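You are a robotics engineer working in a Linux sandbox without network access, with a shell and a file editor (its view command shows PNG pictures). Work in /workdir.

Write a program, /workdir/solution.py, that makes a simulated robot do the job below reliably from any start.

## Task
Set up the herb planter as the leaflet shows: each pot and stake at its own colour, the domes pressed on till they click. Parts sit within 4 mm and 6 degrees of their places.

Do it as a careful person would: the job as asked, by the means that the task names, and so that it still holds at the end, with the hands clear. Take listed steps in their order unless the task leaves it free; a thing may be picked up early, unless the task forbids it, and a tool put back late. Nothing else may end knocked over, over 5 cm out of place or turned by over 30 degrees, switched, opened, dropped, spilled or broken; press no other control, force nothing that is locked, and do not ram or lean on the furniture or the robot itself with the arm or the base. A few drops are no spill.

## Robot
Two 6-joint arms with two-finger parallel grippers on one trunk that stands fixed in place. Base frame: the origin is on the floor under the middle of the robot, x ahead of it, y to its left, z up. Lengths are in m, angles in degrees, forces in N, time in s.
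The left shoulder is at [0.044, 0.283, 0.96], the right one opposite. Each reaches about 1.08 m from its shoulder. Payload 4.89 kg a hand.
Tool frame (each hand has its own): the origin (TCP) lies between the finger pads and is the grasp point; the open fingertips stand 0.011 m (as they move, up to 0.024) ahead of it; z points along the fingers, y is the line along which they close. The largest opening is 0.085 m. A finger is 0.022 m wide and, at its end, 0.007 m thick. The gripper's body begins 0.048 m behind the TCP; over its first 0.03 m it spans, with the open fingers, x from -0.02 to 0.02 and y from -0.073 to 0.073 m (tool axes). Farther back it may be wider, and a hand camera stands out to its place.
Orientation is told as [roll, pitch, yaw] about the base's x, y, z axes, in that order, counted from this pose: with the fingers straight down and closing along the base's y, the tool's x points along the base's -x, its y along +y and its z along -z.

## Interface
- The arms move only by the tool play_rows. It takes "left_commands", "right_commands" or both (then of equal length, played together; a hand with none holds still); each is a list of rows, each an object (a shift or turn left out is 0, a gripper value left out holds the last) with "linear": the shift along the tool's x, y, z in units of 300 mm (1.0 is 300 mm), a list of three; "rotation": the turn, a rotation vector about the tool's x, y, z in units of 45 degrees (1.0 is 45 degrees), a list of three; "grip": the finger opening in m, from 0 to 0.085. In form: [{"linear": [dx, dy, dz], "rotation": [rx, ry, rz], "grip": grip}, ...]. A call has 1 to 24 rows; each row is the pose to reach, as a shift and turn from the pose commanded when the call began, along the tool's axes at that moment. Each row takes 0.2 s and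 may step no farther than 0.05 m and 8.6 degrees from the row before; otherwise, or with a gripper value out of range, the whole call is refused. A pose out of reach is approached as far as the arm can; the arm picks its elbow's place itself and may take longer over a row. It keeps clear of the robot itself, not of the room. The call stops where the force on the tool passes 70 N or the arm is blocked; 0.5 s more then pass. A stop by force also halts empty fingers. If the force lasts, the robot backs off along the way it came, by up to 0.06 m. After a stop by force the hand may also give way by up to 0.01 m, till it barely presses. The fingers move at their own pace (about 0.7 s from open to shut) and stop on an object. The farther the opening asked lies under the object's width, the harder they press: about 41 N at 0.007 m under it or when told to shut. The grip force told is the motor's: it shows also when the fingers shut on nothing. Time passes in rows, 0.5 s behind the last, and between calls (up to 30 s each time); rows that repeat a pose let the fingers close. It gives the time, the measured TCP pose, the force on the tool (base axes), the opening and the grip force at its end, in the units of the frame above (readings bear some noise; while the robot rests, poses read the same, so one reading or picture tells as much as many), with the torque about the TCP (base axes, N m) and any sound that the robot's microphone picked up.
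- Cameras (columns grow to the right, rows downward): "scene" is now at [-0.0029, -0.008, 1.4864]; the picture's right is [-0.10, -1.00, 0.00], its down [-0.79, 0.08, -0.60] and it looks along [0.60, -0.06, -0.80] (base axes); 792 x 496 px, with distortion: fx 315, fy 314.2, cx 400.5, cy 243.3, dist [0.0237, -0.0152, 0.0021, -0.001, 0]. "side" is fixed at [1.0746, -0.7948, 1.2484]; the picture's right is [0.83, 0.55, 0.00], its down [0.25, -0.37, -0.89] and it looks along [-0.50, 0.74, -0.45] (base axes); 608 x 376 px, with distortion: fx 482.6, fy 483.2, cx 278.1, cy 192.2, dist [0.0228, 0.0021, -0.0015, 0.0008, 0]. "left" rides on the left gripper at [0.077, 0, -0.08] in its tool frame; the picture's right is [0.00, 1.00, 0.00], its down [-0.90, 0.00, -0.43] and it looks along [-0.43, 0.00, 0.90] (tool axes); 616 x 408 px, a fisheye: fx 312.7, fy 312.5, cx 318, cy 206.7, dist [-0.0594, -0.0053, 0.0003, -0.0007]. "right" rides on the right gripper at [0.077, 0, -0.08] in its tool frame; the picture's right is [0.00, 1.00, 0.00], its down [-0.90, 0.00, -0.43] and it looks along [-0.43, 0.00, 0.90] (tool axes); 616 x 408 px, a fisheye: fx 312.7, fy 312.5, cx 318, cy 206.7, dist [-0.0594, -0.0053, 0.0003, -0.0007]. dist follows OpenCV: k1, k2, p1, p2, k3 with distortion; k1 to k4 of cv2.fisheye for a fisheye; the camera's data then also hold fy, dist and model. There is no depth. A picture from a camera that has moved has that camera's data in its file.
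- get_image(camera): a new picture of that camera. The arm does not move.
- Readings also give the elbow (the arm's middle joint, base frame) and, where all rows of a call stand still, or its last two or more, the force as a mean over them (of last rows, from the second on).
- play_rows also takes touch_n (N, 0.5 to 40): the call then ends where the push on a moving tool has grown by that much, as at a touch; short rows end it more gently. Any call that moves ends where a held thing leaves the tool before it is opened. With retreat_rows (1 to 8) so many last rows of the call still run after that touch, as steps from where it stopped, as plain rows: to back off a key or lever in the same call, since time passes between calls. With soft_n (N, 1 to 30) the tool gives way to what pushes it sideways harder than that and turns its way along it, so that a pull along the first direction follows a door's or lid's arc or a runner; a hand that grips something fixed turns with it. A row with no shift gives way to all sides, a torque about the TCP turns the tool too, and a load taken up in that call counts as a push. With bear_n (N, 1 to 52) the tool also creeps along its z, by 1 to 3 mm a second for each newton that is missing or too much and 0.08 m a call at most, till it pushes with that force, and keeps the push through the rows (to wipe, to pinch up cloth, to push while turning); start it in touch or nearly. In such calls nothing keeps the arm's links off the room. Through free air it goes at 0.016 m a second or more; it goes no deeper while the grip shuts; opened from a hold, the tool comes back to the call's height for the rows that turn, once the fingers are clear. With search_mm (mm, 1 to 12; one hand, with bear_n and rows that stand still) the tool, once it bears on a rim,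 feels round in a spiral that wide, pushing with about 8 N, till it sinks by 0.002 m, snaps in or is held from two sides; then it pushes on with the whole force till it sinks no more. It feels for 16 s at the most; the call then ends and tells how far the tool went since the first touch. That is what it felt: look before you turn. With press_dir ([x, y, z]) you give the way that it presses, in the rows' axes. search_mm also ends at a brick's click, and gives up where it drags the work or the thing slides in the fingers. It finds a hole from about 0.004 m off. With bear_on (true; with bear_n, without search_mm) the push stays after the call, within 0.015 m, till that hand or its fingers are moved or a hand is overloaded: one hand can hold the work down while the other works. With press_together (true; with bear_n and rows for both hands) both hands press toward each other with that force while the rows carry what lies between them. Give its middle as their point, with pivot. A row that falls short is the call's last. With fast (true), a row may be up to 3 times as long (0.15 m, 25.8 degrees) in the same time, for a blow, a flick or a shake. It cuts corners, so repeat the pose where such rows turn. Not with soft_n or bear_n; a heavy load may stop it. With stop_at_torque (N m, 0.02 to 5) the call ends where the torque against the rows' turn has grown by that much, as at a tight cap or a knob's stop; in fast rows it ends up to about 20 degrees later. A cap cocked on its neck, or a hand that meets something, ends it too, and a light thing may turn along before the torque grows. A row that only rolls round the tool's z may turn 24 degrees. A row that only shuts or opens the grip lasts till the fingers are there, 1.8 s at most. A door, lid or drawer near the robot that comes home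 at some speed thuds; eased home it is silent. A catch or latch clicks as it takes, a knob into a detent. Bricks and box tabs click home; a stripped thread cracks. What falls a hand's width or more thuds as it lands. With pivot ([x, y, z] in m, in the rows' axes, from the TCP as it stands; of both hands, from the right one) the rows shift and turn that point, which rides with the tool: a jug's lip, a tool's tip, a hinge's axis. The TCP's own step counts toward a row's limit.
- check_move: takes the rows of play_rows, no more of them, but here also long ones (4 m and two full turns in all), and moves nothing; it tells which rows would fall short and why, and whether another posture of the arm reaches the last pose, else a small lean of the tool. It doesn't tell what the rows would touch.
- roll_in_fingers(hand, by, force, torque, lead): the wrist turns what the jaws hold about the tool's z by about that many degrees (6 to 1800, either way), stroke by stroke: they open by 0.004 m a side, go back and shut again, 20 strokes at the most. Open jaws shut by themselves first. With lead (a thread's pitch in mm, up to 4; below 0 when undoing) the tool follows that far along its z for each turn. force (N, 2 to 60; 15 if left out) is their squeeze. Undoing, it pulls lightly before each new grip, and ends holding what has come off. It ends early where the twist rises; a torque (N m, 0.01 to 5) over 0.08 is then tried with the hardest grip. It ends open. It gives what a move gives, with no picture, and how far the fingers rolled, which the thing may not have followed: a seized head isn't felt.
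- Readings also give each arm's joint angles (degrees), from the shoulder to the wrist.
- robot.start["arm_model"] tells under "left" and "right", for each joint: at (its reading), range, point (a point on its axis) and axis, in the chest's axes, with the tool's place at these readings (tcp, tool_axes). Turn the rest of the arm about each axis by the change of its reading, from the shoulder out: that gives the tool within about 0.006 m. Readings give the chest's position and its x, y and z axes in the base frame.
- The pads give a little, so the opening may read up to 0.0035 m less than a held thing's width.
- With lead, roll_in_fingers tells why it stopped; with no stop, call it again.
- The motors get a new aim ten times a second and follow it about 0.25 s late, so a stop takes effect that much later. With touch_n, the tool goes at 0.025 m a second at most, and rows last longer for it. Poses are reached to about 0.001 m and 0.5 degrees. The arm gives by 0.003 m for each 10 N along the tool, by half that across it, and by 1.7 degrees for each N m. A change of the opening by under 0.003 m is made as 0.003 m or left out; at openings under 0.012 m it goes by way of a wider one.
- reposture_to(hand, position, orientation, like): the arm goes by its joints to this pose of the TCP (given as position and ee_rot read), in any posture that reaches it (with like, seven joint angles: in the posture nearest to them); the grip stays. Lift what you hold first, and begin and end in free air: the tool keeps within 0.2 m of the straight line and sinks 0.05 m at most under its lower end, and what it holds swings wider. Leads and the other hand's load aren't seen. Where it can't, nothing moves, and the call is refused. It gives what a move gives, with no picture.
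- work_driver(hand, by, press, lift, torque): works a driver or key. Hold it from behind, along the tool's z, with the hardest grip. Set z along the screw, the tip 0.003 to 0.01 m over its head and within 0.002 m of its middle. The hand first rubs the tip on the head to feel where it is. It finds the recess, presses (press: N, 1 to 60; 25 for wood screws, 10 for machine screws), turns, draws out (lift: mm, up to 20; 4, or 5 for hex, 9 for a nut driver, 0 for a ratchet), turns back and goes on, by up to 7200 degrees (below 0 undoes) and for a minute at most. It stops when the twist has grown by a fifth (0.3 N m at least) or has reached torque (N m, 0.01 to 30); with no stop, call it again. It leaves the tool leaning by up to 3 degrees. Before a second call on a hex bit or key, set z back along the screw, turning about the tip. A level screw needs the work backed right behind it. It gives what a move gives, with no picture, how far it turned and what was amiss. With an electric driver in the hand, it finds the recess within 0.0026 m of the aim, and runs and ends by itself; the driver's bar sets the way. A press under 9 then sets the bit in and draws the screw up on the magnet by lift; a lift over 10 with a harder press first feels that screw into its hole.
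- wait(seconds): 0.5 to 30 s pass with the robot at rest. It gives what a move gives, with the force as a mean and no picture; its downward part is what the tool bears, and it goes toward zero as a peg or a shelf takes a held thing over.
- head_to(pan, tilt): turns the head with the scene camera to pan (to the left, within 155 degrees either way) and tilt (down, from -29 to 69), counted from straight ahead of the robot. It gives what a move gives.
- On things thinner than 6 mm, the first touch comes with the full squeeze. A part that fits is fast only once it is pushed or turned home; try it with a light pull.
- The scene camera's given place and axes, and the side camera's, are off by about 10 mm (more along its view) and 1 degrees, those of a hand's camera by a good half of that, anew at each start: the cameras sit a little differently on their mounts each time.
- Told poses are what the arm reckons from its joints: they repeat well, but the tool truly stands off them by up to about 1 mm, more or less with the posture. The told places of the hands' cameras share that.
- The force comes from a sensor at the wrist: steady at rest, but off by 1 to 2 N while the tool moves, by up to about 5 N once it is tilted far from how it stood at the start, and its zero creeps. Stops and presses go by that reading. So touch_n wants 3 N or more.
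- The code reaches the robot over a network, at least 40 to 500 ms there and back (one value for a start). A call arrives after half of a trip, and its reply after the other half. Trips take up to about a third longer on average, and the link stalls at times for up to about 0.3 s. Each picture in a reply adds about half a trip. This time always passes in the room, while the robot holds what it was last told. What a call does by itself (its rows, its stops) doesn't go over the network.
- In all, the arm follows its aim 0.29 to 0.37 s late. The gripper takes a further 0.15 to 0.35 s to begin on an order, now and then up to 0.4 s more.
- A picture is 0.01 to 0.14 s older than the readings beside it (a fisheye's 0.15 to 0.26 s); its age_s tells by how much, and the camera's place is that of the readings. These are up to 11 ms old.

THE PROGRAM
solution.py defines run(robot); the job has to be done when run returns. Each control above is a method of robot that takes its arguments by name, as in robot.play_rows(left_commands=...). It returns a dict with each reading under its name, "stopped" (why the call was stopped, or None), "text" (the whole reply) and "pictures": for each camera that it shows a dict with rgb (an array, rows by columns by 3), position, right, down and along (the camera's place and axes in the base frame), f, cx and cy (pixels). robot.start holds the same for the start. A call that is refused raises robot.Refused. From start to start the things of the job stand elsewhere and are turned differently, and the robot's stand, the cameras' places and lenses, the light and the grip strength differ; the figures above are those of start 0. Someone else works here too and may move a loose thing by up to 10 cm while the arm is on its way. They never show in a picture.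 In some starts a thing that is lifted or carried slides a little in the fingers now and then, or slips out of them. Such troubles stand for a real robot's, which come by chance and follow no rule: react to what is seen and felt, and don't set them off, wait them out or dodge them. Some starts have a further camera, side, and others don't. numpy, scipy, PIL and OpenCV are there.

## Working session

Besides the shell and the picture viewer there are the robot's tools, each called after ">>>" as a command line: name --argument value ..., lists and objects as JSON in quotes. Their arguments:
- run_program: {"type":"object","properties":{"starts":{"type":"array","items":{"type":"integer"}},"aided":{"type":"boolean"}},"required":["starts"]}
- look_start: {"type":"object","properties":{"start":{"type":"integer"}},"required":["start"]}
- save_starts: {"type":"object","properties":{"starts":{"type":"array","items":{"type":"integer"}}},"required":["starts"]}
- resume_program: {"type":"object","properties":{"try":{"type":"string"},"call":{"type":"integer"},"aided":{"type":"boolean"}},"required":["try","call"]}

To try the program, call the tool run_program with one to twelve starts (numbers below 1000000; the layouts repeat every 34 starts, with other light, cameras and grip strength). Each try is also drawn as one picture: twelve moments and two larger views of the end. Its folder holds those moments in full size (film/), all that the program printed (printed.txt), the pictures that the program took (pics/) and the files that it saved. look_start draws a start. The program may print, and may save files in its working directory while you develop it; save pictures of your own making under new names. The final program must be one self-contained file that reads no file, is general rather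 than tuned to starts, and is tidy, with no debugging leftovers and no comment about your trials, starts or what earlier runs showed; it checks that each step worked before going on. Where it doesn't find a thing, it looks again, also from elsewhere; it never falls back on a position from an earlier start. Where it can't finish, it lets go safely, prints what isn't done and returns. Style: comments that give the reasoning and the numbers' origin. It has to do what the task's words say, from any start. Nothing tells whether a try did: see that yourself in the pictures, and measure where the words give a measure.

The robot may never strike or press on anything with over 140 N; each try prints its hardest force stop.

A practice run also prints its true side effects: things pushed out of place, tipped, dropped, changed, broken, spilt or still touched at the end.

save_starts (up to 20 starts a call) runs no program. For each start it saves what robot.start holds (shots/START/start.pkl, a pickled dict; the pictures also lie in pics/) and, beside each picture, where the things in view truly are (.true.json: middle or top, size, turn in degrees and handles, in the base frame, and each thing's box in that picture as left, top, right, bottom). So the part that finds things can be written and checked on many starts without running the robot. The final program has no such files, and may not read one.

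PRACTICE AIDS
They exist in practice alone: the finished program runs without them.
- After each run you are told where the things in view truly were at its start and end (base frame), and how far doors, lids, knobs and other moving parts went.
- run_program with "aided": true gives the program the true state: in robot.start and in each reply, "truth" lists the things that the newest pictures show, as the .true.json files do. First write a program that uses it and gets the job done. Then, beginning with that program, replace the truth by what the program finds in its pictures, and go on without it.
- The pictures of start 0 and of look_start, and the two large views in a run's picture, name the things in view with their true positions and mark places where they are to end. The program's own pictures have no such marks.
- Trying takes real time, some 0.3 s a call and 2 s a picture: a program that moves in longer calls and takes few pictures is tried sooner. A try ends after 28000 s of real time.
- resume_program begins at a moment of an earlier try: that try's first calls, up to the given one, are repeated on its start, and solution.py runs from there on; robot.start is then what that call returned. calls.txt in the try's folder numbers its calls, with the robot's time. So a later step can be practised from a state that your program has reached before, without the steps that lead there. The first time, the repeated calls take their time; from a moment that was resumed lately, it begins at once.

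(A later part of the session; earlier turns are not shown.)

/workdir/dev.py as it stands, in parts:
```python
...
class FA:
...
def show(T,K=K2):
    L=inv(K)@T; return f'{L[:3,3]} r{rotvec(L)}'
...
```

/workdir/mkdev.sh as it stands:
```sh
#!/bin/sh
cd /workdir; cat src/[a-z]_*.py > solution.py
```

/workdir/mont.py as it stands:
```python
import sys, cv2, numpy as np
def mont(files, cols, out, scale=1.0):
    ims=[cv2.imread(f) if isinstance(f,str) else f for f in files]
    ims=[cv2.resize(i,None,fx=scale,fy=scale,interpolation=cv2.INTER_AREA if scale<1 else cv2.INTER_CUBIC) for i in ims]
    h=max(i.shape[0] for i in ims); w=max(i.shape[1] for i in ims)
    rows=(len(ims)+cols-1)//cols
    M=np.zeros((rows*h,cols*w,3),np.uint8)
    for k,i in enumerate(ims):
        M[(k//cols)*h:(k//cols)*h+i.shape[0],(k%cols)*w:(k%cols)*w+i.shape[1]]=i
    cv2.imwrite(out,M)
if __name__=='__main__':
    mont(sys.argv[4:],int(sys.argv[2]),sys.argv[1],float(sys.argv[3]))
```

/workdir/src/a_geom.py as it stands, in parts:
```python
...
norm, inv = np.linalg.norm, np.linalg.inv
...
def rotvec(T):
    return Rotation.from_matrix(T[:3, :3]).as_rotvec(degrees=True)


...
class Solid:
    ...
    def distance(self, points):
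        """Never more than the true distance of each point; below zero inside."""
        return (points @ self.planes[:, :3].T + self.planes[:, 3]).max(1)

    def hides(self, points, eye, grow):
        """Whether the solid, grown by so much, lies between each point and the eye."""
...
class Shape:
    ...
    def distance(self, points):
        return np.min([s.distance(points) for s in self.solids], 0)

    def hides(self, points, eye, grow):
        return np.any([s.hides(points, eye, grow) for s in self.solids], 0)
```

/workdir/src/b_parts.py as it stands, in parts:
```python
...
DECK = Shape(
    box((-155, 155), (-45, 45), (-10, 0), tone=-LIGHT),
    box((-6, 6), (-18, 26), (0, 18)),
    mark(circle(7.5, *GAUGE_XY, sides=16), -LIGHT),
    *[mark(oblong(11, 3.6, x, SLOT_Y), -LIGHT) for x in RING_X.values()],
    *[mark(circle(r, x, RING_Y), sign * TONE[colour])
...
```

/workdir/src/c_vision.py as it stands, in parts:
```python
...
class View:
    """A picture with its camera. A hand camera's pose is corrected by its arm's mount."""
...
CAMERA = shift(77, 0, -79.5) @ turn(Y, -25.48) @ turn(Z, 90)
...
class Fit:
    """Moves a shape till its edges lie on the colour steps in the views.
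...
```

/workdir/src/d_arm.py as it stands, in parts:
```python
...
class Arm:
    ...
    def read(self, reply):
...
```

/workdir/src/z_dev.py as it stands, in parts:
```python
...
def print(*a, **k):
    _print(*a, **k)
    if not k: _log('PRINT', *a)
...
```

```bash
cd /workdir && cat src/e_job.py
```

```text
# ----------------------------------------------------------------------------------- the job

SEEN = 0.25  # a fit's support is 0.35 to 0.6 on the thing itself, and under 0.2 on clutter


def note(*what):
    pass


def gap(a, Ta, b, Tb):
    """About how far two shapes are apart."""
    move = inv(Tb) @ Ta
    if norm(apply(move, a.centre) - b.centre) > a.radius + b.radius:
        return np.inf
    return min(b.distance(apply(move, a.points[::2])).min(),
               a.distance(apply(inv(move), b.points[::3])).min())


class Job:
    def __init__(self, robot):
        self.robot = robot
        self.arms = [Arm(robot, side) for side in ("left", "right")]
        self.parts = make_parts()
        self.tank, self.deck = self.parts[:2]
        self.active = None
        self.board = None
        self.survey_views = []

    # -- where things are

    def others(self, *but):
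        return [(p.shape, p.pose) for p in self.parts if p.pose is not None and p not in but]

    def ceiling(self):
        """A height above everything: 100 mm covers all parts as they lie on the board."""
        return max([self.board + 100] + [apply(T, s.points)[:, 2].max() for s, T in self.others()])

    def room(self, tool, opening, *but):
        """The least room that the hand has in this pose."""
        hand = gripper(int(opening))
        things = self.others(*but)
        if self.tank.pose is not None:
            things.append((LEAFLET, self.tank.pose))
        floor = apply(tool, hand.points)[:, 2].min() - self.board
        return min([floor + 3] + [gap(hand, tool, shape, T) for shape, T in things])

    def choose(self, arm, tools, costs, opening, *but):
        """Of these tool poses the best that the arm reaches, also from above, with its cost."""
        lifted = [raised(T, 100) for T in tools]
        costs = costs + arm.strain(tools) + np.where(arm.solve(lifted)[1], 0, np.inf)
        best, found = np.inf, None
        for k in np.argsort(costs):
            if costs[k] >= best:
                break
            room = self.room(tools[k], opening, *but)
            cost = costs[k] + 0.5 * max(0, 7 - room) ** 2
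            if room > 0.5 and cost < best:
                best, found = cost, tools[k]
        return best, found

    # -- moving about

    def park(self, arm):
        """Raises the hand and swings it out to its own side, clear of the other arm's work."""
        side = np.sign(arm.pivots[0, 1])
        home = shift(*arm.pivots[0, :2], self.board + 450) @ turn(Z, 45 * side) @ shift(420) @ DOWN
        arm.travel(home, self.board + 400)

    def use(self, arm):
        if arm is not self.active:
            if self.active:
                self.park(self.active)
            self.active = arm

    def travel(self, arm, goal, held=None, **options):
        self.use(arm)
        points = gripper(int(arm.opening)).points
        if held:
            points = np.r_[points, apply(held[1], held[0].shape.points)]
        below = max(-(points @ T[2, :3]).min() for T in (arm.tool, goal))
        arm.travel(goal, self.ceiling() + 20 + below, **options)

    def look_at(self, point, distance, like=None, arms=None):
        """Takes a picture of a point from above, with the tool turned about as in like."""
        # 15 degrees off the tool's axis the point shows well, and above the fingers.
        back = inv(shift(*CAMERA[:3, 3]) @ turn(Y, -15) @ shift(z=distance))
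        tools = [shift(*point) @ turn(Z, yaw) @ turn(Y, lean) @ DOWN @ turn(Y, -15) @ back
                 for yaw in range(0, 360, 15) for lean in range(-40, 41, 20)]
        options = []
        for arm in arms or self.arms:
            costs = np.array([0.1 * norm(rotvec(inv(like) @ T)) if like is not None else
                              0.2 * angle(T[:3, 2], -Z) + 0.02 * norm(rotvec(inv(arm.tool) @ T))
                              for T in tools])
            options.append((*self.choose(arm, tools, costs + 4 * (arm is not self.active), 85), arm))
        _, tool, arm = min(options, key=lambda option: option[0])
        if tool is None:
            return None
        self.travel(arm, tool, settle=3, grip=85)
        return arm.look()

    # -- finding things

    def find_deck(self):
        """The head looks for the deck, first as it stands, then with the arms out of the way."""
        pictures = self.robot.start["pictures"]
        for pan in (None, 0, -30, 30):
            if pan is not None:
                self.robot.head_to(pan=pan, tilt=50)
                pictures = self.robot.get_image(camera="scene")["pictures"]
            # All that the arms reach, at about the height of a table.
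            self.deck.pose = spot_deck(View(pictures["scene"]), (550, 0, 760), 750)
            self.board = 760 if self.deck.pose is None else self.deck.pose[2, 3] - 18
            if pan is None:
                for arm in self.arms:
                    self.park(arm)
            if self.deck.pose is not None:
                return
        raise Trouble("the deck isn't to be seen")

    def calibrate(self, arm):
        """Finds how the hand's camera sits on its mount, from the deck seen from all round.
        Turns about the vertical show the sideways error, leans the error along the tool."""
        deck = self.deck
        view = self.look_at(deck.centre, 320, arms=[arm])
        found = view and spot_deck(view, deck.centre, 300)
        if found is None:
            return False
        deck.pose = Fit([view], DECK, found, (3, 3, 6, 0, 0, 1)).pose
        views = [view]
        for yaw, lean, distance in ((90, 20, 210), (90, -20, 190), (180, 20, 220), (180, -20, 220),
                                    (0, -20, 220), (0, 20, 220), (-90, 0, 190)):
            like = deck.pose @ turn(Z, yaw) @ turn(Y, lean) @ DOWN
            views.append(self.look_at(deck.centre, distance, like, [arm]))
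        views = [v for v in views if v]
        for size in (1, 0.3):  # the task tells of some 6 mm and 0.6 degrees
            fit = Fit(views, DECK, deck.pose, size * np.array((6, 6, 6, 0, 0, 1)),
                      mount_spread=size * np.array((5, 5, 5, 0.6, 0.6, 0.6)))
            deck.pose, arm.mount = fit.pose, arm.mount @ fit.mount
        note("calibrated", deck, fit)
        deck.views, self.board = views[-3:], deck.pose[2, 3] - 18
        return np.median(fit.support) > SEEN

    def survey(self, centre):
        """Pictures of the table all round a place, each spot from at least two of them."""
        stations = [(-270, -90), (-270, 110), (0, 110), (290, 110), (290, -90), (0, -90)]
        views = [self.look_at(apply(centre, (x, y, 0)), 290) for x, y in stations]
        self.survey_views = [v for v in views if v]

    def measure(self, part, views, guess, size=1.0):
        """Fits a part in the views that show it best; size scales how far the guess may be off."""
        centre = apply(guess, part.shape.centre)
        spread = size * np.array((4, 4, 4, part.tilt, part.tilt, 300 / part.shape.radius))
        return Fit(views, part.shape, guess, spread, pose(centre), self.others(part))

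    def find(self, part, views, centre, half):
        """Searches the views for a part, and tells whether it was found."""
        part.pose = None
        turns = range(0, 360, int(500 / part.shape.radius)) if part.twins is not ROUND else [0]
        others = [(TANK, self.tank.pose)] if self.tank.pose is not None else []
        best = SEEN
        for score, guess in spot(views, part.shape, part.cue, raised(part.rest, self.board),
                                 self.board + part.cut, turns, centre, half, others, 8):
            middle = apply(guess, part.shape.centre)
            near = sorted((v for v in views if v.sees(middle[None])[0]),
                          key=lambda v: norm(v.camera[:3, 3] - middle))[:3]
            taken = any(shape.distance(apply(inv(T), [middle]))[0] < 0 for shape, T in self.others(part))
            if score < 0.02 or taken or not near:
                continue
            fit = self.measure(part, near, guess)
            fit = self.measure(part, near, fit.pose, 0.5)
            note("candidate", part, fit, score)
            if fit.quality + score / 4 > best and fit.quality > SEEN:
                best, found = fit.quality + score / 4, fit
        if best > SEEN:
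            part.pose, part.views = found.pose, found.views
            note("found", part, found)
        return part.pose is not None

    # -- handling a part

    def plan(self, part):
        """The arm and grasp that serve both where the part lies and where it has to go."""
        options = []
        for arm, grasp in itertools.product(self.arms, part.grasps):
            cost = grasp.cost + 3 * (arm is not self.active)
            ends = []
            for T, opening in ((part.pose, grasp.width + 16), (part.goal, grasp.width + 7)):
                tools = [T @ twin @ grasp.tool for twin in part.twins]
                leans = np.array([angle(T[:3, 2], -Z) for T in tools])
                more, tool = self.choose(arm, tools, np.where(leans < 60, 0.05 * leans, np.inf),
                                         opening, part)
                cost += more
                ends.append(tool)
            options.append((cost, arm, grasp, *ends))
        cost, *best = min(options, key=lambda option: option[0])
        if cost == np.inf:
            raise Trouble(f"no grasp reaches the {part.name}")
        note("plan", part, cost, *best)
        return best

    def fetch(self, part):
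        """Looks at the part once more from just above, takes it and lifts it."""
        for _ in range(4):
            if part.pose is None:
                self.search(part)
            arm, grasp, pick, place = self.plan(part)
            grip = inv(part.pose) @ pick
            self.travel(arm, pick @ shift(z=-60), settle=3, grip=grasp.width + 16)
            view = arm.look()
            fit = self.measure(part, [view, *part.views], part.pose, 0.5)
            note("hover", part, fit)
            if fit.support[0] < SEEN:
                self.find(part, [view], part.centre, 160)
                continue
            moved = norm(apply(fit.pose, part.shape.centre) - part.centre)
            part.pose, part.views = fit.pose, fit.views[:4]
            if moved < 4:
                break
        else:
            raise Trouble(f"the {part.name} isn't where it was seen")
        pick = part.pose @ grip
        arm.go(pick @ shift(z=-35))
        if arm.feel(pick, 6) > 3:
            raise Trouble(f"the fingers met something beside the {part.name}")
        arm.go(pick, settle=1)
        arm.grip(grasp.squeeze)
        note("gripped", part, arm)
        self.check_hold(arm, part, grasp)
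        arm.go(raised(arm.tool, 50), pace=8)
        self.check_hold(arm, part, grasp)
        part.pose = None
        return arm, grasp, place

    def check_hold(self, arm, part, grasp):
        # The pads give by up to 3.5 mm; empty fingers shut to the opening asked.
        if not max(grasp.width - 4, grasp.squeeze + 1) < arm.opening < grasp.width + 3:
            raise Trouble(f"the {part.name} isn't in the fingers")

    def search(self, part):
        self.survey(level(self.tank.pose) @ shift(z=-65))
        if not self.find(part, self.survey_views, self.tank.centre, 520):
            raise Trouble(f"the {part.name} isn't to be found")

    def insert(self, part, arm, grasp, place):
        """Brings the held part over its hole, sees how it sits in the fingers, and feels it in."""
        held = inv(grasp.tool)
        seat = inv(part.base.pose) @ place @ held
        self.travel(arm, raised(place, part.hover), (part, held), pace=30, settle=3)
        # Where the hole may lie, seen from the aim: mostly within 0.7 mm, rarely 2 mm or more.
        line = np.arange(-40, 41) / 10
        offsets = np.stack(np.meshgrid(line, line, indexing="ij"), -1)
        belief = sum(w * np.exp(-(offsets ** 2).sum(-1) / (2 * s * s)) for w, s in ((1, 0.7), (0.02, 2)))
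        for peck in range(60):
            self.check_hold(arm, part, grasp)
            if peck % 12 == 0:
                if peck:
                    arm.go(raised(arm.tool, part.hover - part.depth), settle=3)
                view = arm.look()
                # In the fingers a part can only slide along the pads and turn between them.
                fit = Fit([view], part.shape, arm.tool @ held, (2, 0.3, 2, 0.3, 3, 0.7), arm.tool,
                          self.others(part))
                note("held", part, fit, arm, held)
                if fit.quality < SEEN:
                    raise Trouble(f"the {part.name} doesn't show in the fingers")
                held = inv(arm.tool) @ fit.pose
                self.refresh(part.base, [view], [(part.shape, fit.pose)])
            chance = ndimage.uniform_filter(belief, [int(20 * p) + 1 for p in part.play])
            offset = offsets[np.unravel_index(chance.argmax(), chance.shape)]
            aim = part.base.pose @ shift(*offset) @ seat @ inv(held)
            arm.go(raised(aim, part.depth + 3), pace=10, settle=1)
            arm.go(raised(aim, part.depth + 3), settle=1)
            arm.feel(raised(aim, -3))
            miss = (inv(part.base.pose) @ arm.tool @ held)[:3, 3] - seat[:3, 3]
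            note("peck", part, offset, miss, arm)
            if miss[2] < part.depth - 3:
                break
            belief *= 1 - 0.85 * (abs(offsets - miss[:2]) < part.play).all(-1)
            arm.go(raised(arm.tool, 3))
        else:
            raise Trouble(f"the {part.name} doesn't go in")
        for force in (7, 10):
            if miss[2] > 1.5:
                arm.feel(raised(arm.tool, -miss[2] - 3), force)
                miss = (inv(part.base.pose) @ arm.tool @ held)[:3, 3] - seat[:3, 3]
                note("peck", part, offset, miss, arm)
        part.pose = arm.tool @ held
        arm.grip(grasp.width + 7)
        arm.go(arm.tool @ shift(z=-60), pace=15, settle=3)

    def refresh(self, part, views, more=()):
        """A fresh measure of something that a part goes into; it may have been nudged."""
        others = self.others(part) + list(more)
        if part.name == "mast":  # it leans by up to 1.2 degrees in its socket
            fit = Fit(views, part.shape, part.pose, (0.4, 0.4, 0.3, 0.8, 0.8, 0.5),
                      part.pose @ shift(z=20), others)
        else:
            fit = Fit(views, part.shape, part.pose, (1, 1, 0.4, 0.1, 0.1, 0.3), part.pose, others)
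        note("base", part, fit)
        if fit.quality > SEEN:
            part.pose = fit.pose

    def check(self, part, views):
        """Whether the part is seen to sit in its place."""
        self.refresh(part.base, views)
        fit = Fit(views, part.shape, part.pose, (1.5, 1.5, 1.5, 1.5, 1.5, 1.5), others=self.others(part))
        part.pose = min((fit.pose @ twin for twin in part.twins),
                        key=lambda T: norm(rotvec(inv(part.goal) @ T)))
        error = inv(part.goal) @ part.pose
        off = norm(apply(error, part.shape.centre) - part.shape.centre)
        note("check", part, fit, error)
        part.views = views
        return fit.quality > SEEN and off < 3.5 and angle(error[:3, 2], Z) < 5

    def click(self, dome, arm):
        """Presses on the knob with shut fingertips till the dome is heard to click."""
        tip = fingertip(0)
        top = level(dome.pose @ shift(z=47))
        tools = [top @ turn(Z, yaw) @ DOWN @ shift(z=-tip) for yaw in range(0, 360, 15)]
        costs = np.array([0.05 * norm(rotvec(inv(arm.tool) @ T)) for T in tools])
        tool = self.choose(arm, tools, costs, 0, dome)[1]
        if tool is None:
            raise Trouble("no hand reaches the dome's knob")
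        self.travel(arm, raised(tool, 12), settle=2, grip=0)
        arm.feel(raised(tool, -5))
        for force in (30, 52):  # push fits take 5 to 45 N
            if not any("snap" in line for line in arm.heard):
                arm.move(arm.tool, settle=12, bear_n=force)
                note("pressed", dome, arm, force)
        arm.move(raised(arm.tool, 70), pace=20)
        return any("snap" in line for line in arm.heard)

    def install(self, part):
        for attempt in range(4):
            try:
                arm, grasp, place = self.fetch(part)
                arm.heard.clear()
                self.insert(part, arm, grasp, place)
                part.placed = self.check(part, [arm.look()])
                if part.placed and part.shape is DOME:
                    part.placed = self.click(part, arm)
                if part.placed:
                    return
                print(f"the {part.name} doesn't sit right")
                return
            except Trouble as trouble:
                print(trouble)
                note("trouble", part)
                arm = self.active
                arm.grip(min(85, arm.opening + 30))
                arm.move(arm.tool @ shift(z=-50), pace=15)
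                part.pose = None

    def run(self):
        self.find_deck()
        self.arms = [arm for arm in self.arms if self.calibrate(arm)]
        self.survey(self.deck.pose @ shift(0, 130, -18))
        for part in self.parts:
            if part is not self.deck:
                self.find(part, self.survey_views, apply(self.deck.pose, (0, 130, 0)), 520)
        for part in self.parts[1:]:
            self.install(part)
        self.park(self.active)


def run(robot):
    Job(robot).run()
```

```bash
cd /workdir && cat >> dev.py <<'EOF'

def load(run):
    d=pickle.load(open(f'/workdir/runs/{run}/dev.pkl','rb'))
    d['arms']={h:FA(m) for h,m in d['mounts'].items()}
    class VS:
        def __getitem__(s,i):
            if isinstance(i,(list,range,tuple)): return [s[k] for k in i]
            sh=d['shots'][i]; p=dict(sh['pic']); p['rgb']=cv2.imread(f'/workdir/runs/{run}/'+sh['file'])[...,::-1]
            v=View(p,d['arms'].get(sh['camera']),sh.get('opening',85)); v.index=i; v.tool=sh.get('tool'); return v
    d['v']=VS()
    return d
EOF
cat runs/014_start2/log.txt | cut -c1-220 | head -30; cat > t9.py <<'EOF'
from dev import *
d=load('014_start2')
for i in range(16):
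    v=d['v'][i]
    print(i,d['shots'][i]['camera'],(inv(v.tool)@v.told)[:3,3], rotvec(inv(CAMERA)@inv(v.tool)@v.told), (inv(v.tool)@v.camera)[:3,3])
EOF
python3 t9.py
```

```text
[20 52s p7] calibrated deck [  0.0   0.0 768.5] t0.0 y-0.0 q0.00 [0 0 0 0 0 0 0 0] [-4.9  0.6 -3.6][-0.1 -0.2  0.4] ERR[ 0.4 -0.3 -0.5] t0 y-0
[39 104s p15] calibrated deck [  0.1   0.1 768.7] t0.0 y0.1 q0.00 [0 0 0 0 0 0 0 0] [-4.8  0.1 -4.7][-0.3 -0.2  0.4] ERR[ 0.5 -0.2 -0.3] t0 y-0
[39 104s p15] PRINT Traceback (most recent call last):
  File "solution.py", line 1130, in run
    try: _run(_Robot(robot))
         ~~~~^^^^^^^^^^^^^^^
  File "solution.py", line 1053, in run
    Job(robot).run()
    ~~~~~~~~~~~~~~^^
  File "solution.py", line 1043, in run
    self.survey(self.deck.pose @ shift(0, 130, -18))
    ~~~~~~~~~~~^^^^^^^^^^^^^^^^^^^^^^^^^^^^^^^^^^^^^
  File "solution.py", line 833, in survey
    views = [self.look_at(apply(centre, (x, y, 0)), 290) for x, y in stations]
             ~~~~~~~~~~~~^^^^^^^^^^^^^^^^^^^^^^^^^^^^^^^
  File "solution.py", line 782, in look_at
    _, tool, arm = min(options, key=lambda option: option[0])
                   ~~~^^^^^^^^^^^^^^^^^^^^^^^^^^^^^^^^^^^^^^^
ValueError: min() iterable argument is empty

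0 left [ 77.15   0.55 -78.8 ] [-0.02 -0.05 -0.01] [ 78.19  -4.35 -82.27]
1 left [ 76.71   0.62 -79.37] [ 0.   -0.    0.03] [ 77.75  -4.28 -82.83]
2 left [ 77.11   0.42 -79.25] [ 0.01 -0.04 -0.03] [ 78.14  -4.48 -82.72]
3 left [ 76.22   0.03 -79.18] [ 0.   -0.02 -0.03] [ 77.25  -4.87 -82.65]
4 left [ 76.43   0.23 -79.1 ] [ 0.04 -0.05 -0.01] [ 77.46  -4.67 -82.57]
5 left [ 77.67  -0.23 -79.14] [0.04 0.03 0.01] [ 78.71  -5.14 -82.6 ]
6 left [ 77.36  -0.02 -79.3 ] [ 0.01 -0.02 -0.04] [ 78.39  -4.92 -82.77]
7 left [ 77.07  -0.57 -79.16] [-0.05  0.05 -0.  ] [ 78.11  -5.48 -82.62]
8 right [ 77.    -0.18 -79.73] [ 0.01 -0.03  0.09] [ 78.89  -4.93 -84.02]
9 right [ 76.5    0.01 -79.83] [ 0.03 -0.02  0.04] [ 78.38  -4.74 -84.11]
10 right [ 76.94   0.14 -79.51] [ 0.01 -0.08  0.02] [ 78.82  -4.61 -83.8 ]
11 right [ 76.61  -0.08 -79.52] [ 0.   -0.01 -0.02] [ 78.49  -4.83 -83.8 ]
12 right [ 76.77   0.21 -79.34] [ 0.05 -0.04  0.04] [ 78.65  -4.54 -83.63]
13 right [ 76.73  -0.14 -79.65] [ 0.   -0.01  0.05] [ 78.62  -4.89 -83.93]
14 right [ 76.9    0.06 -79.39] [-0.04 -0.02  0.04] [ 78.79  -4.69 -83.67]
15 right [ 76.72   0.34 -79.73] [0.02 0.   0.06] [ 78.61  -4.41 -84.02]
```

```bash
cd /workdir && python3 - <<'EOF'
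import re
p='src/a_geom.py'; s=open(p).read()
s=s.replace("""        return np.any([s.hides(points, eye, grow) for s in self.solids], 0)""","""        # A camera looks out of its own housing.
        return np.any([s.hides(points, eye, grow) for s in self.solids
                       if s.distance(eye[None])[0] > 8], 0)""")
open(p,'w').write(s)
EOF
./mkdev.sh; cat > t9.py <<'EOF'
from dev import *
d=load('014_start2')
for r in (range(8),range(8,16)):
    vs=d['v'][r]
    f=Fit(vs,DECK,d['events'][0]['pose'],.3*np.array((6,6,6,0,0,1)),mount_spread=.3*np.array((5,5,5,.6,.6,.6)))
    print(show(f.pose),f.support,f.mount[:3,3],rotvec(f.mount))
EOF
python3 t9.py
```

```text
[  0.37  -0.3  768.48] r[0.   0.   0.04] [0.64 0.62 0.63 0.6  0.59 0.6  0.6  0.54] [ 0. -0. -0.] [-0.   -0.    0.01]
[  0.49  -0.16 768.69] r[0.   0.   0.14] [0.6  0.61 0.62 0.61 0.57 0.62 0.58 0.56] [ 0.01 -0.   -0.01] [ 0.   -0.01  0.02]
```

>>> run_program --starts '[2]' --aided true

```text
start 2: the program ran to its end; ended at 1567 s after 784 calls; force stops 0; side effects: garden pot1 on the floor; picture: runs/015_start2/film.png
truly, at the start (base frame, m): pot deck middle [0.575, -0.125, 0.773], turned -45.0 degrees; basil seedling pot middle [0.476, 0.09, 0.786], turned -45.0 degrees; basil stake middle [0.577, 0.245, 0.779], turned -45.0 degrees; dill seedling pot middle [0.354, 0.085, 0.786], turned -45.0 degrees; dill stake middle [0.509, 0.177, 0.779], turned -45.0 degrees; thyme seedling pot middle [0.412, 0.141, 0.786], turned -45.0 degrees; thyme stake middle [0.611, 0.278, 0.779], turned -45.0 degrees; cress seedling pot middle [0.401, 0.001, 0.786], turned 76.0 degrees; cress stake middle [0.543, 0.211, 0.779], turned -45.0 degrees; water gauge middle [0.861, -0.154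, 0.795], turned -45.0 degrees; lamp mast middle [0.947, -0.17, 0.766], turned -45.0 degrees; grow lamp middle [0.779, 0.079, 0.768], turned -45.0 degrees; clear dome middle [0.819, -0.214, 0.774], turned 53.0 degrees; clear dome middle [0.774, -0.373, 0.774], turned 120.0 degrees; clear dome middle [0.848, -0.283, 0.774], turned -45.0 degrees; clear dome middle [0.75, -0.26, 0.774], turned 32.0 degrees
truly, at the end (base frame, m): pot deck middle [0.669, -0.032, 0.821], turned -45.0 degrees; basil seedling pot middle [0.599, 0.049, 0.816], turned -56.0 degrees; basil stake middle [0.57, 0.021, 0.815], turned 135.0 degrees; dill seedling pot middle [0.262, 0.3, 0.025], turned -126.0 degrees; dill stake middle [0.614, -0.024, 0.815], turned 136.0 degrees; thyme seedling pot middle [0.707, -0.058, 0.816], turned -110.0 degrees; thyme stake middle [0.678, -0.087, 0.815], turned 135.0 degrees; cress seedling pot middle [0.752, -0.102, 0.816], turned 30.0 degrees; cress stake middle [0.725, -0.129, 0.845], turned 135.0 degrees; water gauge middle [0.749, -0.151, 0.806], turned -102.0 degrees; lamp mast middle [0.948, -0.17, 0.766], turned -45.0 degrees; grow lamp middle [0.779, 0.079, 0.768], turned -45.0 degrees; clear dome middle [0.819, -0.214, 0.774], turned 53.0 degrees; clear dome middle [0.774, -0.373, 0.774], turned 120.0 degrees; clear dome middle [0.848, -0.283, 0.774], turned -45.0 degrees; clear dome middle [0.75, -0.26, 0.774], turned 32.0 degrees
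the green pot doesn't show in the fingers
the green pot isn't to be found
the green pot isn't to be found
the green pot isn't to be found
the right hand didn't arrive (stopped in row 4 (right hand): the held thing left the tool; the commanded pose is now the measured one)
the yellow pot isn't to be found
the yellow pot isn't to be found
the yellow pot isn't to be found
the dome for the green pot isn't to be found
the dome for the green pot isn't to be found
the dome for the green pot isn't to be found
the dome for the green pot isn't to be found
no grasp reaches the dome for the yellow pot
the dome for the yellow pot isn't to be found
the dome for the yellow pot isn't to be found
the dome for the yellow pot isn't to be found
no grasp reaches the dome for the purple pot
the dome for the purple pot isn't to be found
the dome for the purple pot isn't to be found
the dome for the purple pot isn't to be found
the dome for the red pot isn't to be found
the dome for the red pot isn't to be found
the dome for the red pot isn't to be found
no grasp reaches the dome for the red pot
the red stake doesn't sit right
no grasp reaches the mast
no grasp reaches the mast
no grasp reaches the mast
no grasp reaches the mast
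Traceback (most recent call last):
  File "solution.py", line 1132, in run
    try: _run(_Robot(robot))
         ~~~~^^^^^^^^^^^^^^^
  File "solution.py", line 1055, in run
    Job(robot).run()
    ~~~~~~~~~~~~~~^^
  File "solution.py", line 1050, in run
    self.install(part)
    ~~~~~~~~~~~~^^^^^^
  File "solution.py", line 1024, in install
    arm, grasp, place = self.fetch(part)
                        ~~~~~~~~~~^^^^^^
  File "solution.py", line 895, in fetch
    arm, grasp, pick, place = self.plan(part)
                              ~~~~~~~~~^^^^^^
  File "solution.py", line 876, in plan
    for T, opening in ((part.pose, grasp.width + 16), (part.goal, grasp.width + 7)):
                                                       ^^^^^^^^^
  File "solution.py", line 265, in goal
    return self.base.pose @ self.seat
           ~~~~~~~~~~~~~~~^~~~~~~~~~~
ValueError: matmul: Input operand 0 does not have enough dimensions (has 0, gufunc core with signature (n?,k),(k,m?)->(n?,m?) requires 1)

real 2847s cpu 117s shots 232
```

```bash
cd /workdir && grep -v candidate runs/015_start2/log.txt | cut -c1-230 | head -120
```

```text
[20 55s p7] calibrated deck [ -0.0   0.0 768.4] t0.0 y0.0 q0.60 [64 62 61 61 59 61 58 52] [-5.3  0.7 -3.4][-0.1 -0.1  0.3] ERR[ 0.4 -0.3 -0.6] t0 y-0
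[39 106s p15] calibrated deck [  0.0   0.2 769.0] t0.0 y-0.2 q0.59 [59 60 60 61 55 64 60 54] [-4.8  0.2 -4.9][-0.3 -0.2  0.5] ERR[ 0.4 -0.1 -0.0] t0 y-0
[51 133s p21] found tank [  0.5 132.4 816.3] t0.0 y-0.3 q0.41 [41 42 33]  
[51 133s p21] found green pot [-222.5   83.1  752.0] t1.2 y45.2 q0.29 [34 27 23]  ERR[0.2 0.3 1.0] t0 y-0
[51 133s p21] found yellow pot [-305.2   -4.2  751.2] t3.0 y45.0 q0.43 [50 34]  ERR[0.3 0.4 0.1] t0 y-0
[51 133s p21] found purple pot [-304.2   75.0  751.3] t0.8 y44.5 q0.33 [42 28 20]  ERR[-0.3  0.5  0.3] t0 y-0
[51 133s p21] found red pot [-213.1  -31.3  751.7] t2.5 y45.0 q0.32 [34 28]  ERR[0.6 0.5 0.7] t0 y121
[51 133s p21] found dome for the green pot [-354.3 -147.4  748.4] t6.5 y45.8 q0.26 [25]  ERR[-573.7 -177.7   -2.2] t0 y77
[51 133s p21] found dome for the yellow pot [ 95.7 467.6 755.3] t10.2 y44.4 q0.27 [35 14]  ERR[-138.7  362.7    4.4] t0 y98
[51 133s p21] found dome for the purple pot [ 22.7 465.0 753.9] t7.2 y44.0 q0.26 [35  1]  ERR[-210.7  353.9    3.2] t0 y98
[51 133s p21] found green stake [-259.5  264.7  751.3] t0.2 y-179.2 q0.35 [33 38 33]  ERR[0.1 0.3 0.3] t0 y-0
[51 133s p21] found yellow stake [-259.7  168.8  750.7] t0.3 y179.1 q0.45 [50 45 38]  ERR[ 0.2  0.5 -0.3] t0 y-0
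[51 133s p21] found purple stake [-259.5  311.8  752.3] t0.0 y-178.6 q0.40 [42 41 35]  ERR[-0.8  0.2  1.3] t0 y-0
[51 133s p21] found red stake [-259.8  216.0  751.8] t0.2 y179.9 q0.46 [62 43 37]  ERR[ 0.0 -0.1  0.8] t0 y-0
[51 133s p21] found gauge [222.8 181.0 750.5] t0.2 y46.9 q0.39 [41 36]  ERR[-0.3 -0.2 -0.0] t0 y-0
[51 133s p21] found mast [-35.9 384.1 753.5] t89.9 y89.8 q0.46 [30 59 64]  ERR[-231.2  153.4  -12.4] t90 y-0
[51 133s p21] found lamp [  1.2 320.4 750.7] t1.1 y-0.1 q0.56 [51 63 59]  ERR[ 0.5  0.5 -0.9] t0 y-0
[51 133s p21] plan deck cost 1.0 right [  0.0   2.2 796.5] r[ 0.0  0.0 90.0] -> [  0.5 134.4 844.8] r[-0.0 -0.0 90.0]
[53 157s p22] hover deck [  0.0   0.1 768.8] t0.1 y-0.2 q0.59 [58 64 60 54]  ERR[ 0.4 -0.1 -0.2] t0 y-0
[57 165s p22] gripped deck [ -0.0   1.9 796.3] r[ 0.0 -0.0 90.0] F [ 0.6 -0.3  0.1] op 12.0 []
[60 171s p23] held deck [  0.6 131.8 842.4] t0.2 y-0.2 q0.51 [51] slide[ 0.4 -0.1 -0.3][-0.2 -0.1 -0.1] ERR[0.5 0.0 0.4] t1 y-0
[60 171s p23] base tank [  0.5 132.7 816.1] t0.0 y-0.1 q0.42 [41] d[-0.1  0.2 -0.3][0.0 0.0 0.1] 
[63 177s p23] peck deck [0.0 0.0] [0.4 0.0 0.0] F [-0.1 -0.3  0.4] op 12.0 []
[66 181s p24] base tank [  1.2 132.8 815.5] t0.0 y-0.2 q0.64 [64] d[ 0.8  0.1 -0.5][-0.1 -0.0 -0.0] 
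[66 181s p24] check deck [  0.8 132.7 817.0] t0.2 y-0.1 q0.62 [61] off[-0.4 -0.0  0.5][0.1 0.2 0.1] ERR[0.0 0.3 0.0] t0 y-0
[66 181s p24] plan green pot cost 0.2 right [-221.4   83.7  816.1] r[ 0.0  1.0 85.0] -> [-107.1  140.9  845.5] r[ 0.0  0.0 80.0]
[68 186s p25] hover green pot [-222.2   82.4  751.6] t1.5 y45.4 q0.32 [39 33 26 24]  ERR[0.3 0.1 0.5] t0 y-0
[72 194s p25] gripped green pot [-221.4   83.4  816.1] r[-0.0  2.0 86.0] F [-0.2 -0.5 -0.2] op 43.9 []
[75 200s p26] held green pot [-107.4  140.5  832.4] t0.7 y80.0 q0.24 [23] slide[-0.1 -0.0 -0.5][ 0.1  0.7 -0.0] ERR[ 0.8 -0.5  1.4] t2 y-6
[75 200s p26] PRINT the green pot doesn't show in the fingers
[75 200s p26] trouble green pot
[89 227s p32] PRINT the green pot isn't to be found
[89 227s p32] trouble green pot
[103 255s p38] PRINT the green pot isn't to be found
[103 255s p38] trouble green pot
[117 282s p44] PRINT the green pot isn't to be found
[117 282s p44] trouble green pot
[119 287s p44] plan yellow pot cost 1.0 right [-304.6   -7.4  815.2] r[ 3.0 -2.0 95.0] -> [-44.1 140.8 845.3] r[ 0.0  0.0 30.0]
[121 292s p45] hover yellow pot [-305.4   -4.1  751.4] t3.1 y45.1 q0.40 [34 49 34]  ERR[0.1 0.4 0.3] t0 y-0
[125 300s p45] gripped yellow pot [-304.9   -6.6  815.7] r[ 2.0 -2.0 95.0] F [-0.5 -0.6  0.2] op 43.7 []
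[127 304s p45] TEXT ['stopped in row 4 (right hand): the held thing left the tool; the commanded pose is now the measured one']
[127 304s p45] PRINT the right hand didn't arrive (stopped in row 4 (right hand): the held thing left the tool; the commanded pose is now the measured one)
[127 304s p45] trouble yellow pot
[128 306s p45] TEXT ['heard: thud']
[141 330s p51] PRINT the yellow pot isn't to be found
[141 330s p51] trouble yellow pot
[155 358s p57] PRINT the yellow pot isn't to be found
[155 358s p57] trouble yellow pot
[169 386s p63] PRINT the yellow pot isn't to be found
[169 386s p63] trouble yellow pot
[171 390s p63] plan purple pot cost 0.8 right [-303.4   74.6  815.4] r[ 1.0  0.0 94.0] -> [ 45.9 140.7 844.9] r[ 0.0  0.0 30.0]
[173 395s p64] hover purple pot [-303.8   73.8  751.5] t1.4 y44.7 q0.35 [39 43 25 23]  ERR[-0.2  0.4  0.4] t0 y-0
[177 403s p64] gripped purple pot [-303.6   75.7  815.6] r[-1.0  1.0 95.0] F [-0.4  0.3 -0.7] op 43.7 ['heard: thud']
[180 410s p65] held purple pot [ 44.1 140.4 832.5] t0.8 y30.2 q0.29 [28] slide[ 0.8 -0.0 -1.2][ 0.0  1.0 -0.0] ERR[-0.2 -0.1  1.5] t1 y-65
[180 410s p65] base deck [  1.1 132.4 817.3] t0.2 y-0.1 q0.48 [47] d[ 0.3 -0.4  0.3][0.0 0.0 0.0] ERR[ 0.3 -0.1  0.3] t0 y-0
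[183 418s p65] peck purple pot [0.0 0.0] [0.4 0.0 1.5] F [-0.2  0.0 -0.1] op 43.7 []
[184 419s p65] peck purple pot [0.0 0.0] [0.4 0.0 1.5] F [-0.1  0.2  0.3] op 43.7 []
[185 421s p65] peck purple pot [0.0 0.0] [0.5 0.1 1.5] F [-2.2 -0.9  8.0] op 43.7 []
[188 425s p66] base deck [  1.2 132.3 817.4] t0.3 y0.0 q0.55 [54] d[ 0.0 -0.1  0.1][0.0 0.0 0.1] ERR[ 0.4 -0.2  0.4] t0 y-0
[188 425s p66] check purple pot [ 46.4 140.2 781.8] t1.1 y30.2 q0.32 [32] off[ 0.4 -0.2  0.5][-0.9  0.6  0.1] ERR[ 0.8 -0.1  0.8] t0 y-65
[188 425s p66] plan red pot cost 0.6 right [-211.2  -33.3  815.8] r[ 3.0  0.0 85.0] -> [109.3 140.3 845.1] r[ 0.0  0.0 40.0]
[190 430s p67] hover red pot [-213.2  -32.8  751.3] t1.4 y45.6 q0.33 [39 32 22]  ERR[0.3 0.4 0.3] t0 y121
[194 438s p67] gripped red pot [-211.0  -31.9  815.6] r[ 0.0  1.0 86.0] F [-0.3  0.0 -0.6] op 43.2 []
[197 446s p68] held red pot [107.4 138.8 831.8] t1.7 y40.1 q0.31 [31] slide[ 0.9  0.1 -1.6][ 0.1  1.4 -0.0] ERR[-0.7 -0.5  1.8] t1 y75
[197 446s p68] base deck [  1.0 132.2 817.1] t0.2 y-0.0 q0.46 [45] d[-0.1 -0.1 -0.3][ 0.0 -0.1 -0.1] ERR[ 0.2 -0.2  0.1] t0 y-0
[200 454s p68] peck red pot [0.0 0.0] [-0.5  0.3  2.9] F [-0.2 -0.5 -0.8] op 43.2 []
[201 455s p68] peck red pot [0.0 0.0] [-0.3  0.7  2.5] F [-0.4 -0.3  0.7] op 43.2 []
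[202 457s p68] peck red pot [0.0 0.0] [-0.5  0.9  2.4] F [-0.5 -0.1  0.6] op 43.2 []
[205 462s p69] base deck [  1.3 132.3 816.8] t0.2 y0.0 q0.49 [49] d[ 0.3  0.0 -0.3][ 0.0 -0.0  0.1] ERR[ 0.6 -0.2 -0.2] t0 y-0
[205 462s p69] check red pot [108.4 140.9 781.6] t1.3 y39.8 q0.33 [33] off[-0.8  0.5  1.1][-0.7  0.9 -0.2] ERR[0.8 0.7 0.6] t0 y75
[205 462s p69] plan dome for the green pot cost 2.1 right [-355.1 -151.4  784.3] r[ 4.0 -6.0 96.0] -> [-106.5  140.1  858.2] r[ 0.0  0.0 70.0]
[207 469s p70] hover dome for the green pot [-354.6 -148.5  747.5] t5.6 y45.8 q0.17 [12 25]  ERR[-574.0 -178.4   -3.2] t0 y77
[219 493s p76] PRINT the dome for the green pot isn't to be found
[219 493s p76] trouble dome for the green pot
[233 520s p82] found dome for the green pot [-409.3  125.5  754.4] t3.8 y44.6 q0.28 [27]  ERR[-629.7   98.1    3.8] t0 y77
[233 520s p82] plan dome for the green pot cost 0.4 right [-411.6  126.1  790.4] r[ -4.0  -2.0 104.0] -> [-106.5  140.1  858.2] r[ 0.0  0.0 70.0]
[235 527s p83] hover dome for the green pot [-408.0  123.4  755.3] t7.4 y44.2 q0.17 [11 26]  ERR[-629.1   97.8    4.6] t0 y77
[247 551s p89] PRINT the dome for the green pot isn't to be found
[247 551s p89] trouble dome for the green pot
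[261 578s p95] found dome for the green pot [-412.6  127.5  752.8] t7.6 y44.8 q0.26 [26]  ERR[-630.9   96.8    2.1] t0 y77
[261 578s p95] plan dome for the green pot cost 0.6 right [-411.7  122.8  788.6] r[ 7.0 -5.0 95.0] -> [-106.5  140.1  858.2] r[ 0.0  0.0 70.0]
[263 585s p96] hover dome for the green pot [-412.2  126.9  753.8] t7.8 y44.9 q0.14 [ 7 26]  ERR[-630.2   96.1    3.1] t0 y77
[275 609s p102] PRINT the dome for the green pot isn't to be found
[275 609s p102] trouble dome for the green pot
[289 636s p108] found dome for the green pot [-422.7  122.9  751.1] t7.9 y44.7 q0.26 [26]  ERR[-639.5   97.6    0.3] t0 y77
[289 636s p108] plan dome for the green pot cost 0.6 right [-419.4  126.5  786.8] r[-0.0  9.0 95.0] -> [-106.5  140.1  858.2] r[ 0.0  0.0 70.0]
[291 643s p109] hover dome for the green pot [-422.7  122.6  751.1] t9.0 y44.6 q0.13 [ 5 25]  ERR[-639.7   98.1    0.3] t0 y77
[303 667s p115] PRINT the dome for the green pot isn't to be found
[303 667s p115] trouble dome for the green pot
[305 672s p115] PRINT no grasp reaches the dome for the yellow pot
[305 672s p115] trouble dome for the yellow pot
[319 699s p121] PRINT the dome for the yellow pot isn't to be found
[319 699s p121] trouble dome for the yellow pot
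[333 726s p127] found dome for the yellow pot [-410.6  129.5  752.6] t11.3 y44.7 q0.26 [25]  ERR[-626.2   98.5    1.7] t0 y77
[333 726s p127] plan dome for the yellow pot cost 1.2 right [-405.5  124.5  788.0] r[13.0 -0.0 94.0] -> [-43.5 140.2 858.1] r[ 0.0  0.0 40.0]
[335 734s p128] hover dome for the yellow pot [-411.2  129.7  752.1] t13.8 y45.0 q0.14 [ 6 25]  ERR[-625.5   98.7    0.9] t0 y77
[347 757s p134] PRINT the dome for the yellow pot isn't to be found
[347 757s p134] trouble dome for the yellow pot
[361 785s p140] found dome for the yellow pot [-408.2  129.6  753.8] t8.9 y44.2 q0.26 [26]  ERR[-629.0   98.8    3.0] t0 y77
[361 785s p140] plan dome for the yellow pot cost 1.1 right [-411.2  124.9  789.4] r[  1.0 -10.0 104.0] -> [-43.5 140.2 858.1] r[ 0.0  0.0 40.0]
[363 792s p141] hover dome for the yellow pot [-407.7  129.2  754.7] t7.6 y44.5 q0.16 [10 25]  ERR[-628.2   98.8    4.0] t0 y77
[375 816s p147] PRINT the dome for the yellow pot isn't to be found
[375 816s p147] trouble dome for the yellow pot
[377 820s p147] PRINT no grasp reaches the dome for the purple pot
[377 820s p147] trouble dome for the purple pot
[391 848s p153] PRINT the dome for the purple pot isn't to be found
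[391 848s p153] trouble dome for the purple pot
[405 875s p159] PRINT the dome for the purple pot isn't to be found
[405 875s p159] trouble dome for the purple pot
[419 902s p165] PRINT the dome for the purple pot isn't to be found
[419 902s p165] trouble dome for the purple pot
[433 930s p171] PRINT the dome for the red pot isn't to be found
[433 930s p171] trouble dome for the red pot
[447 957s p177] PRINT the dome for the red pot isn't to be found
[447 957s p177] trouble dome for the red pot
[461 984s p183] found dome for the red pot [-410.2  124.6  754.6] t5.4 y45.9 q0.25 [25]  ERR[-631.2   97.6    4.0] t0 y77
[461 984s p183] plan dome for the red pot cost 0.8 right [-413.4  125.7  790.5] r[ -6.0  -2.0 106.0] -> [109.5 140.2 857.6] r[ 0.0  0.0 60.0]
[463 991s p184] hover dome for the red pot [-409.5  123.8  754.6] t7.9 y46.3 q0.17 [11 24]  ERR[-631.3   97.6    3.9] t0 y77
[475 1014s p190] PRINT the dome for the red pot isn't to be found
[475 1014s p190] trouble dome for the red pot
```

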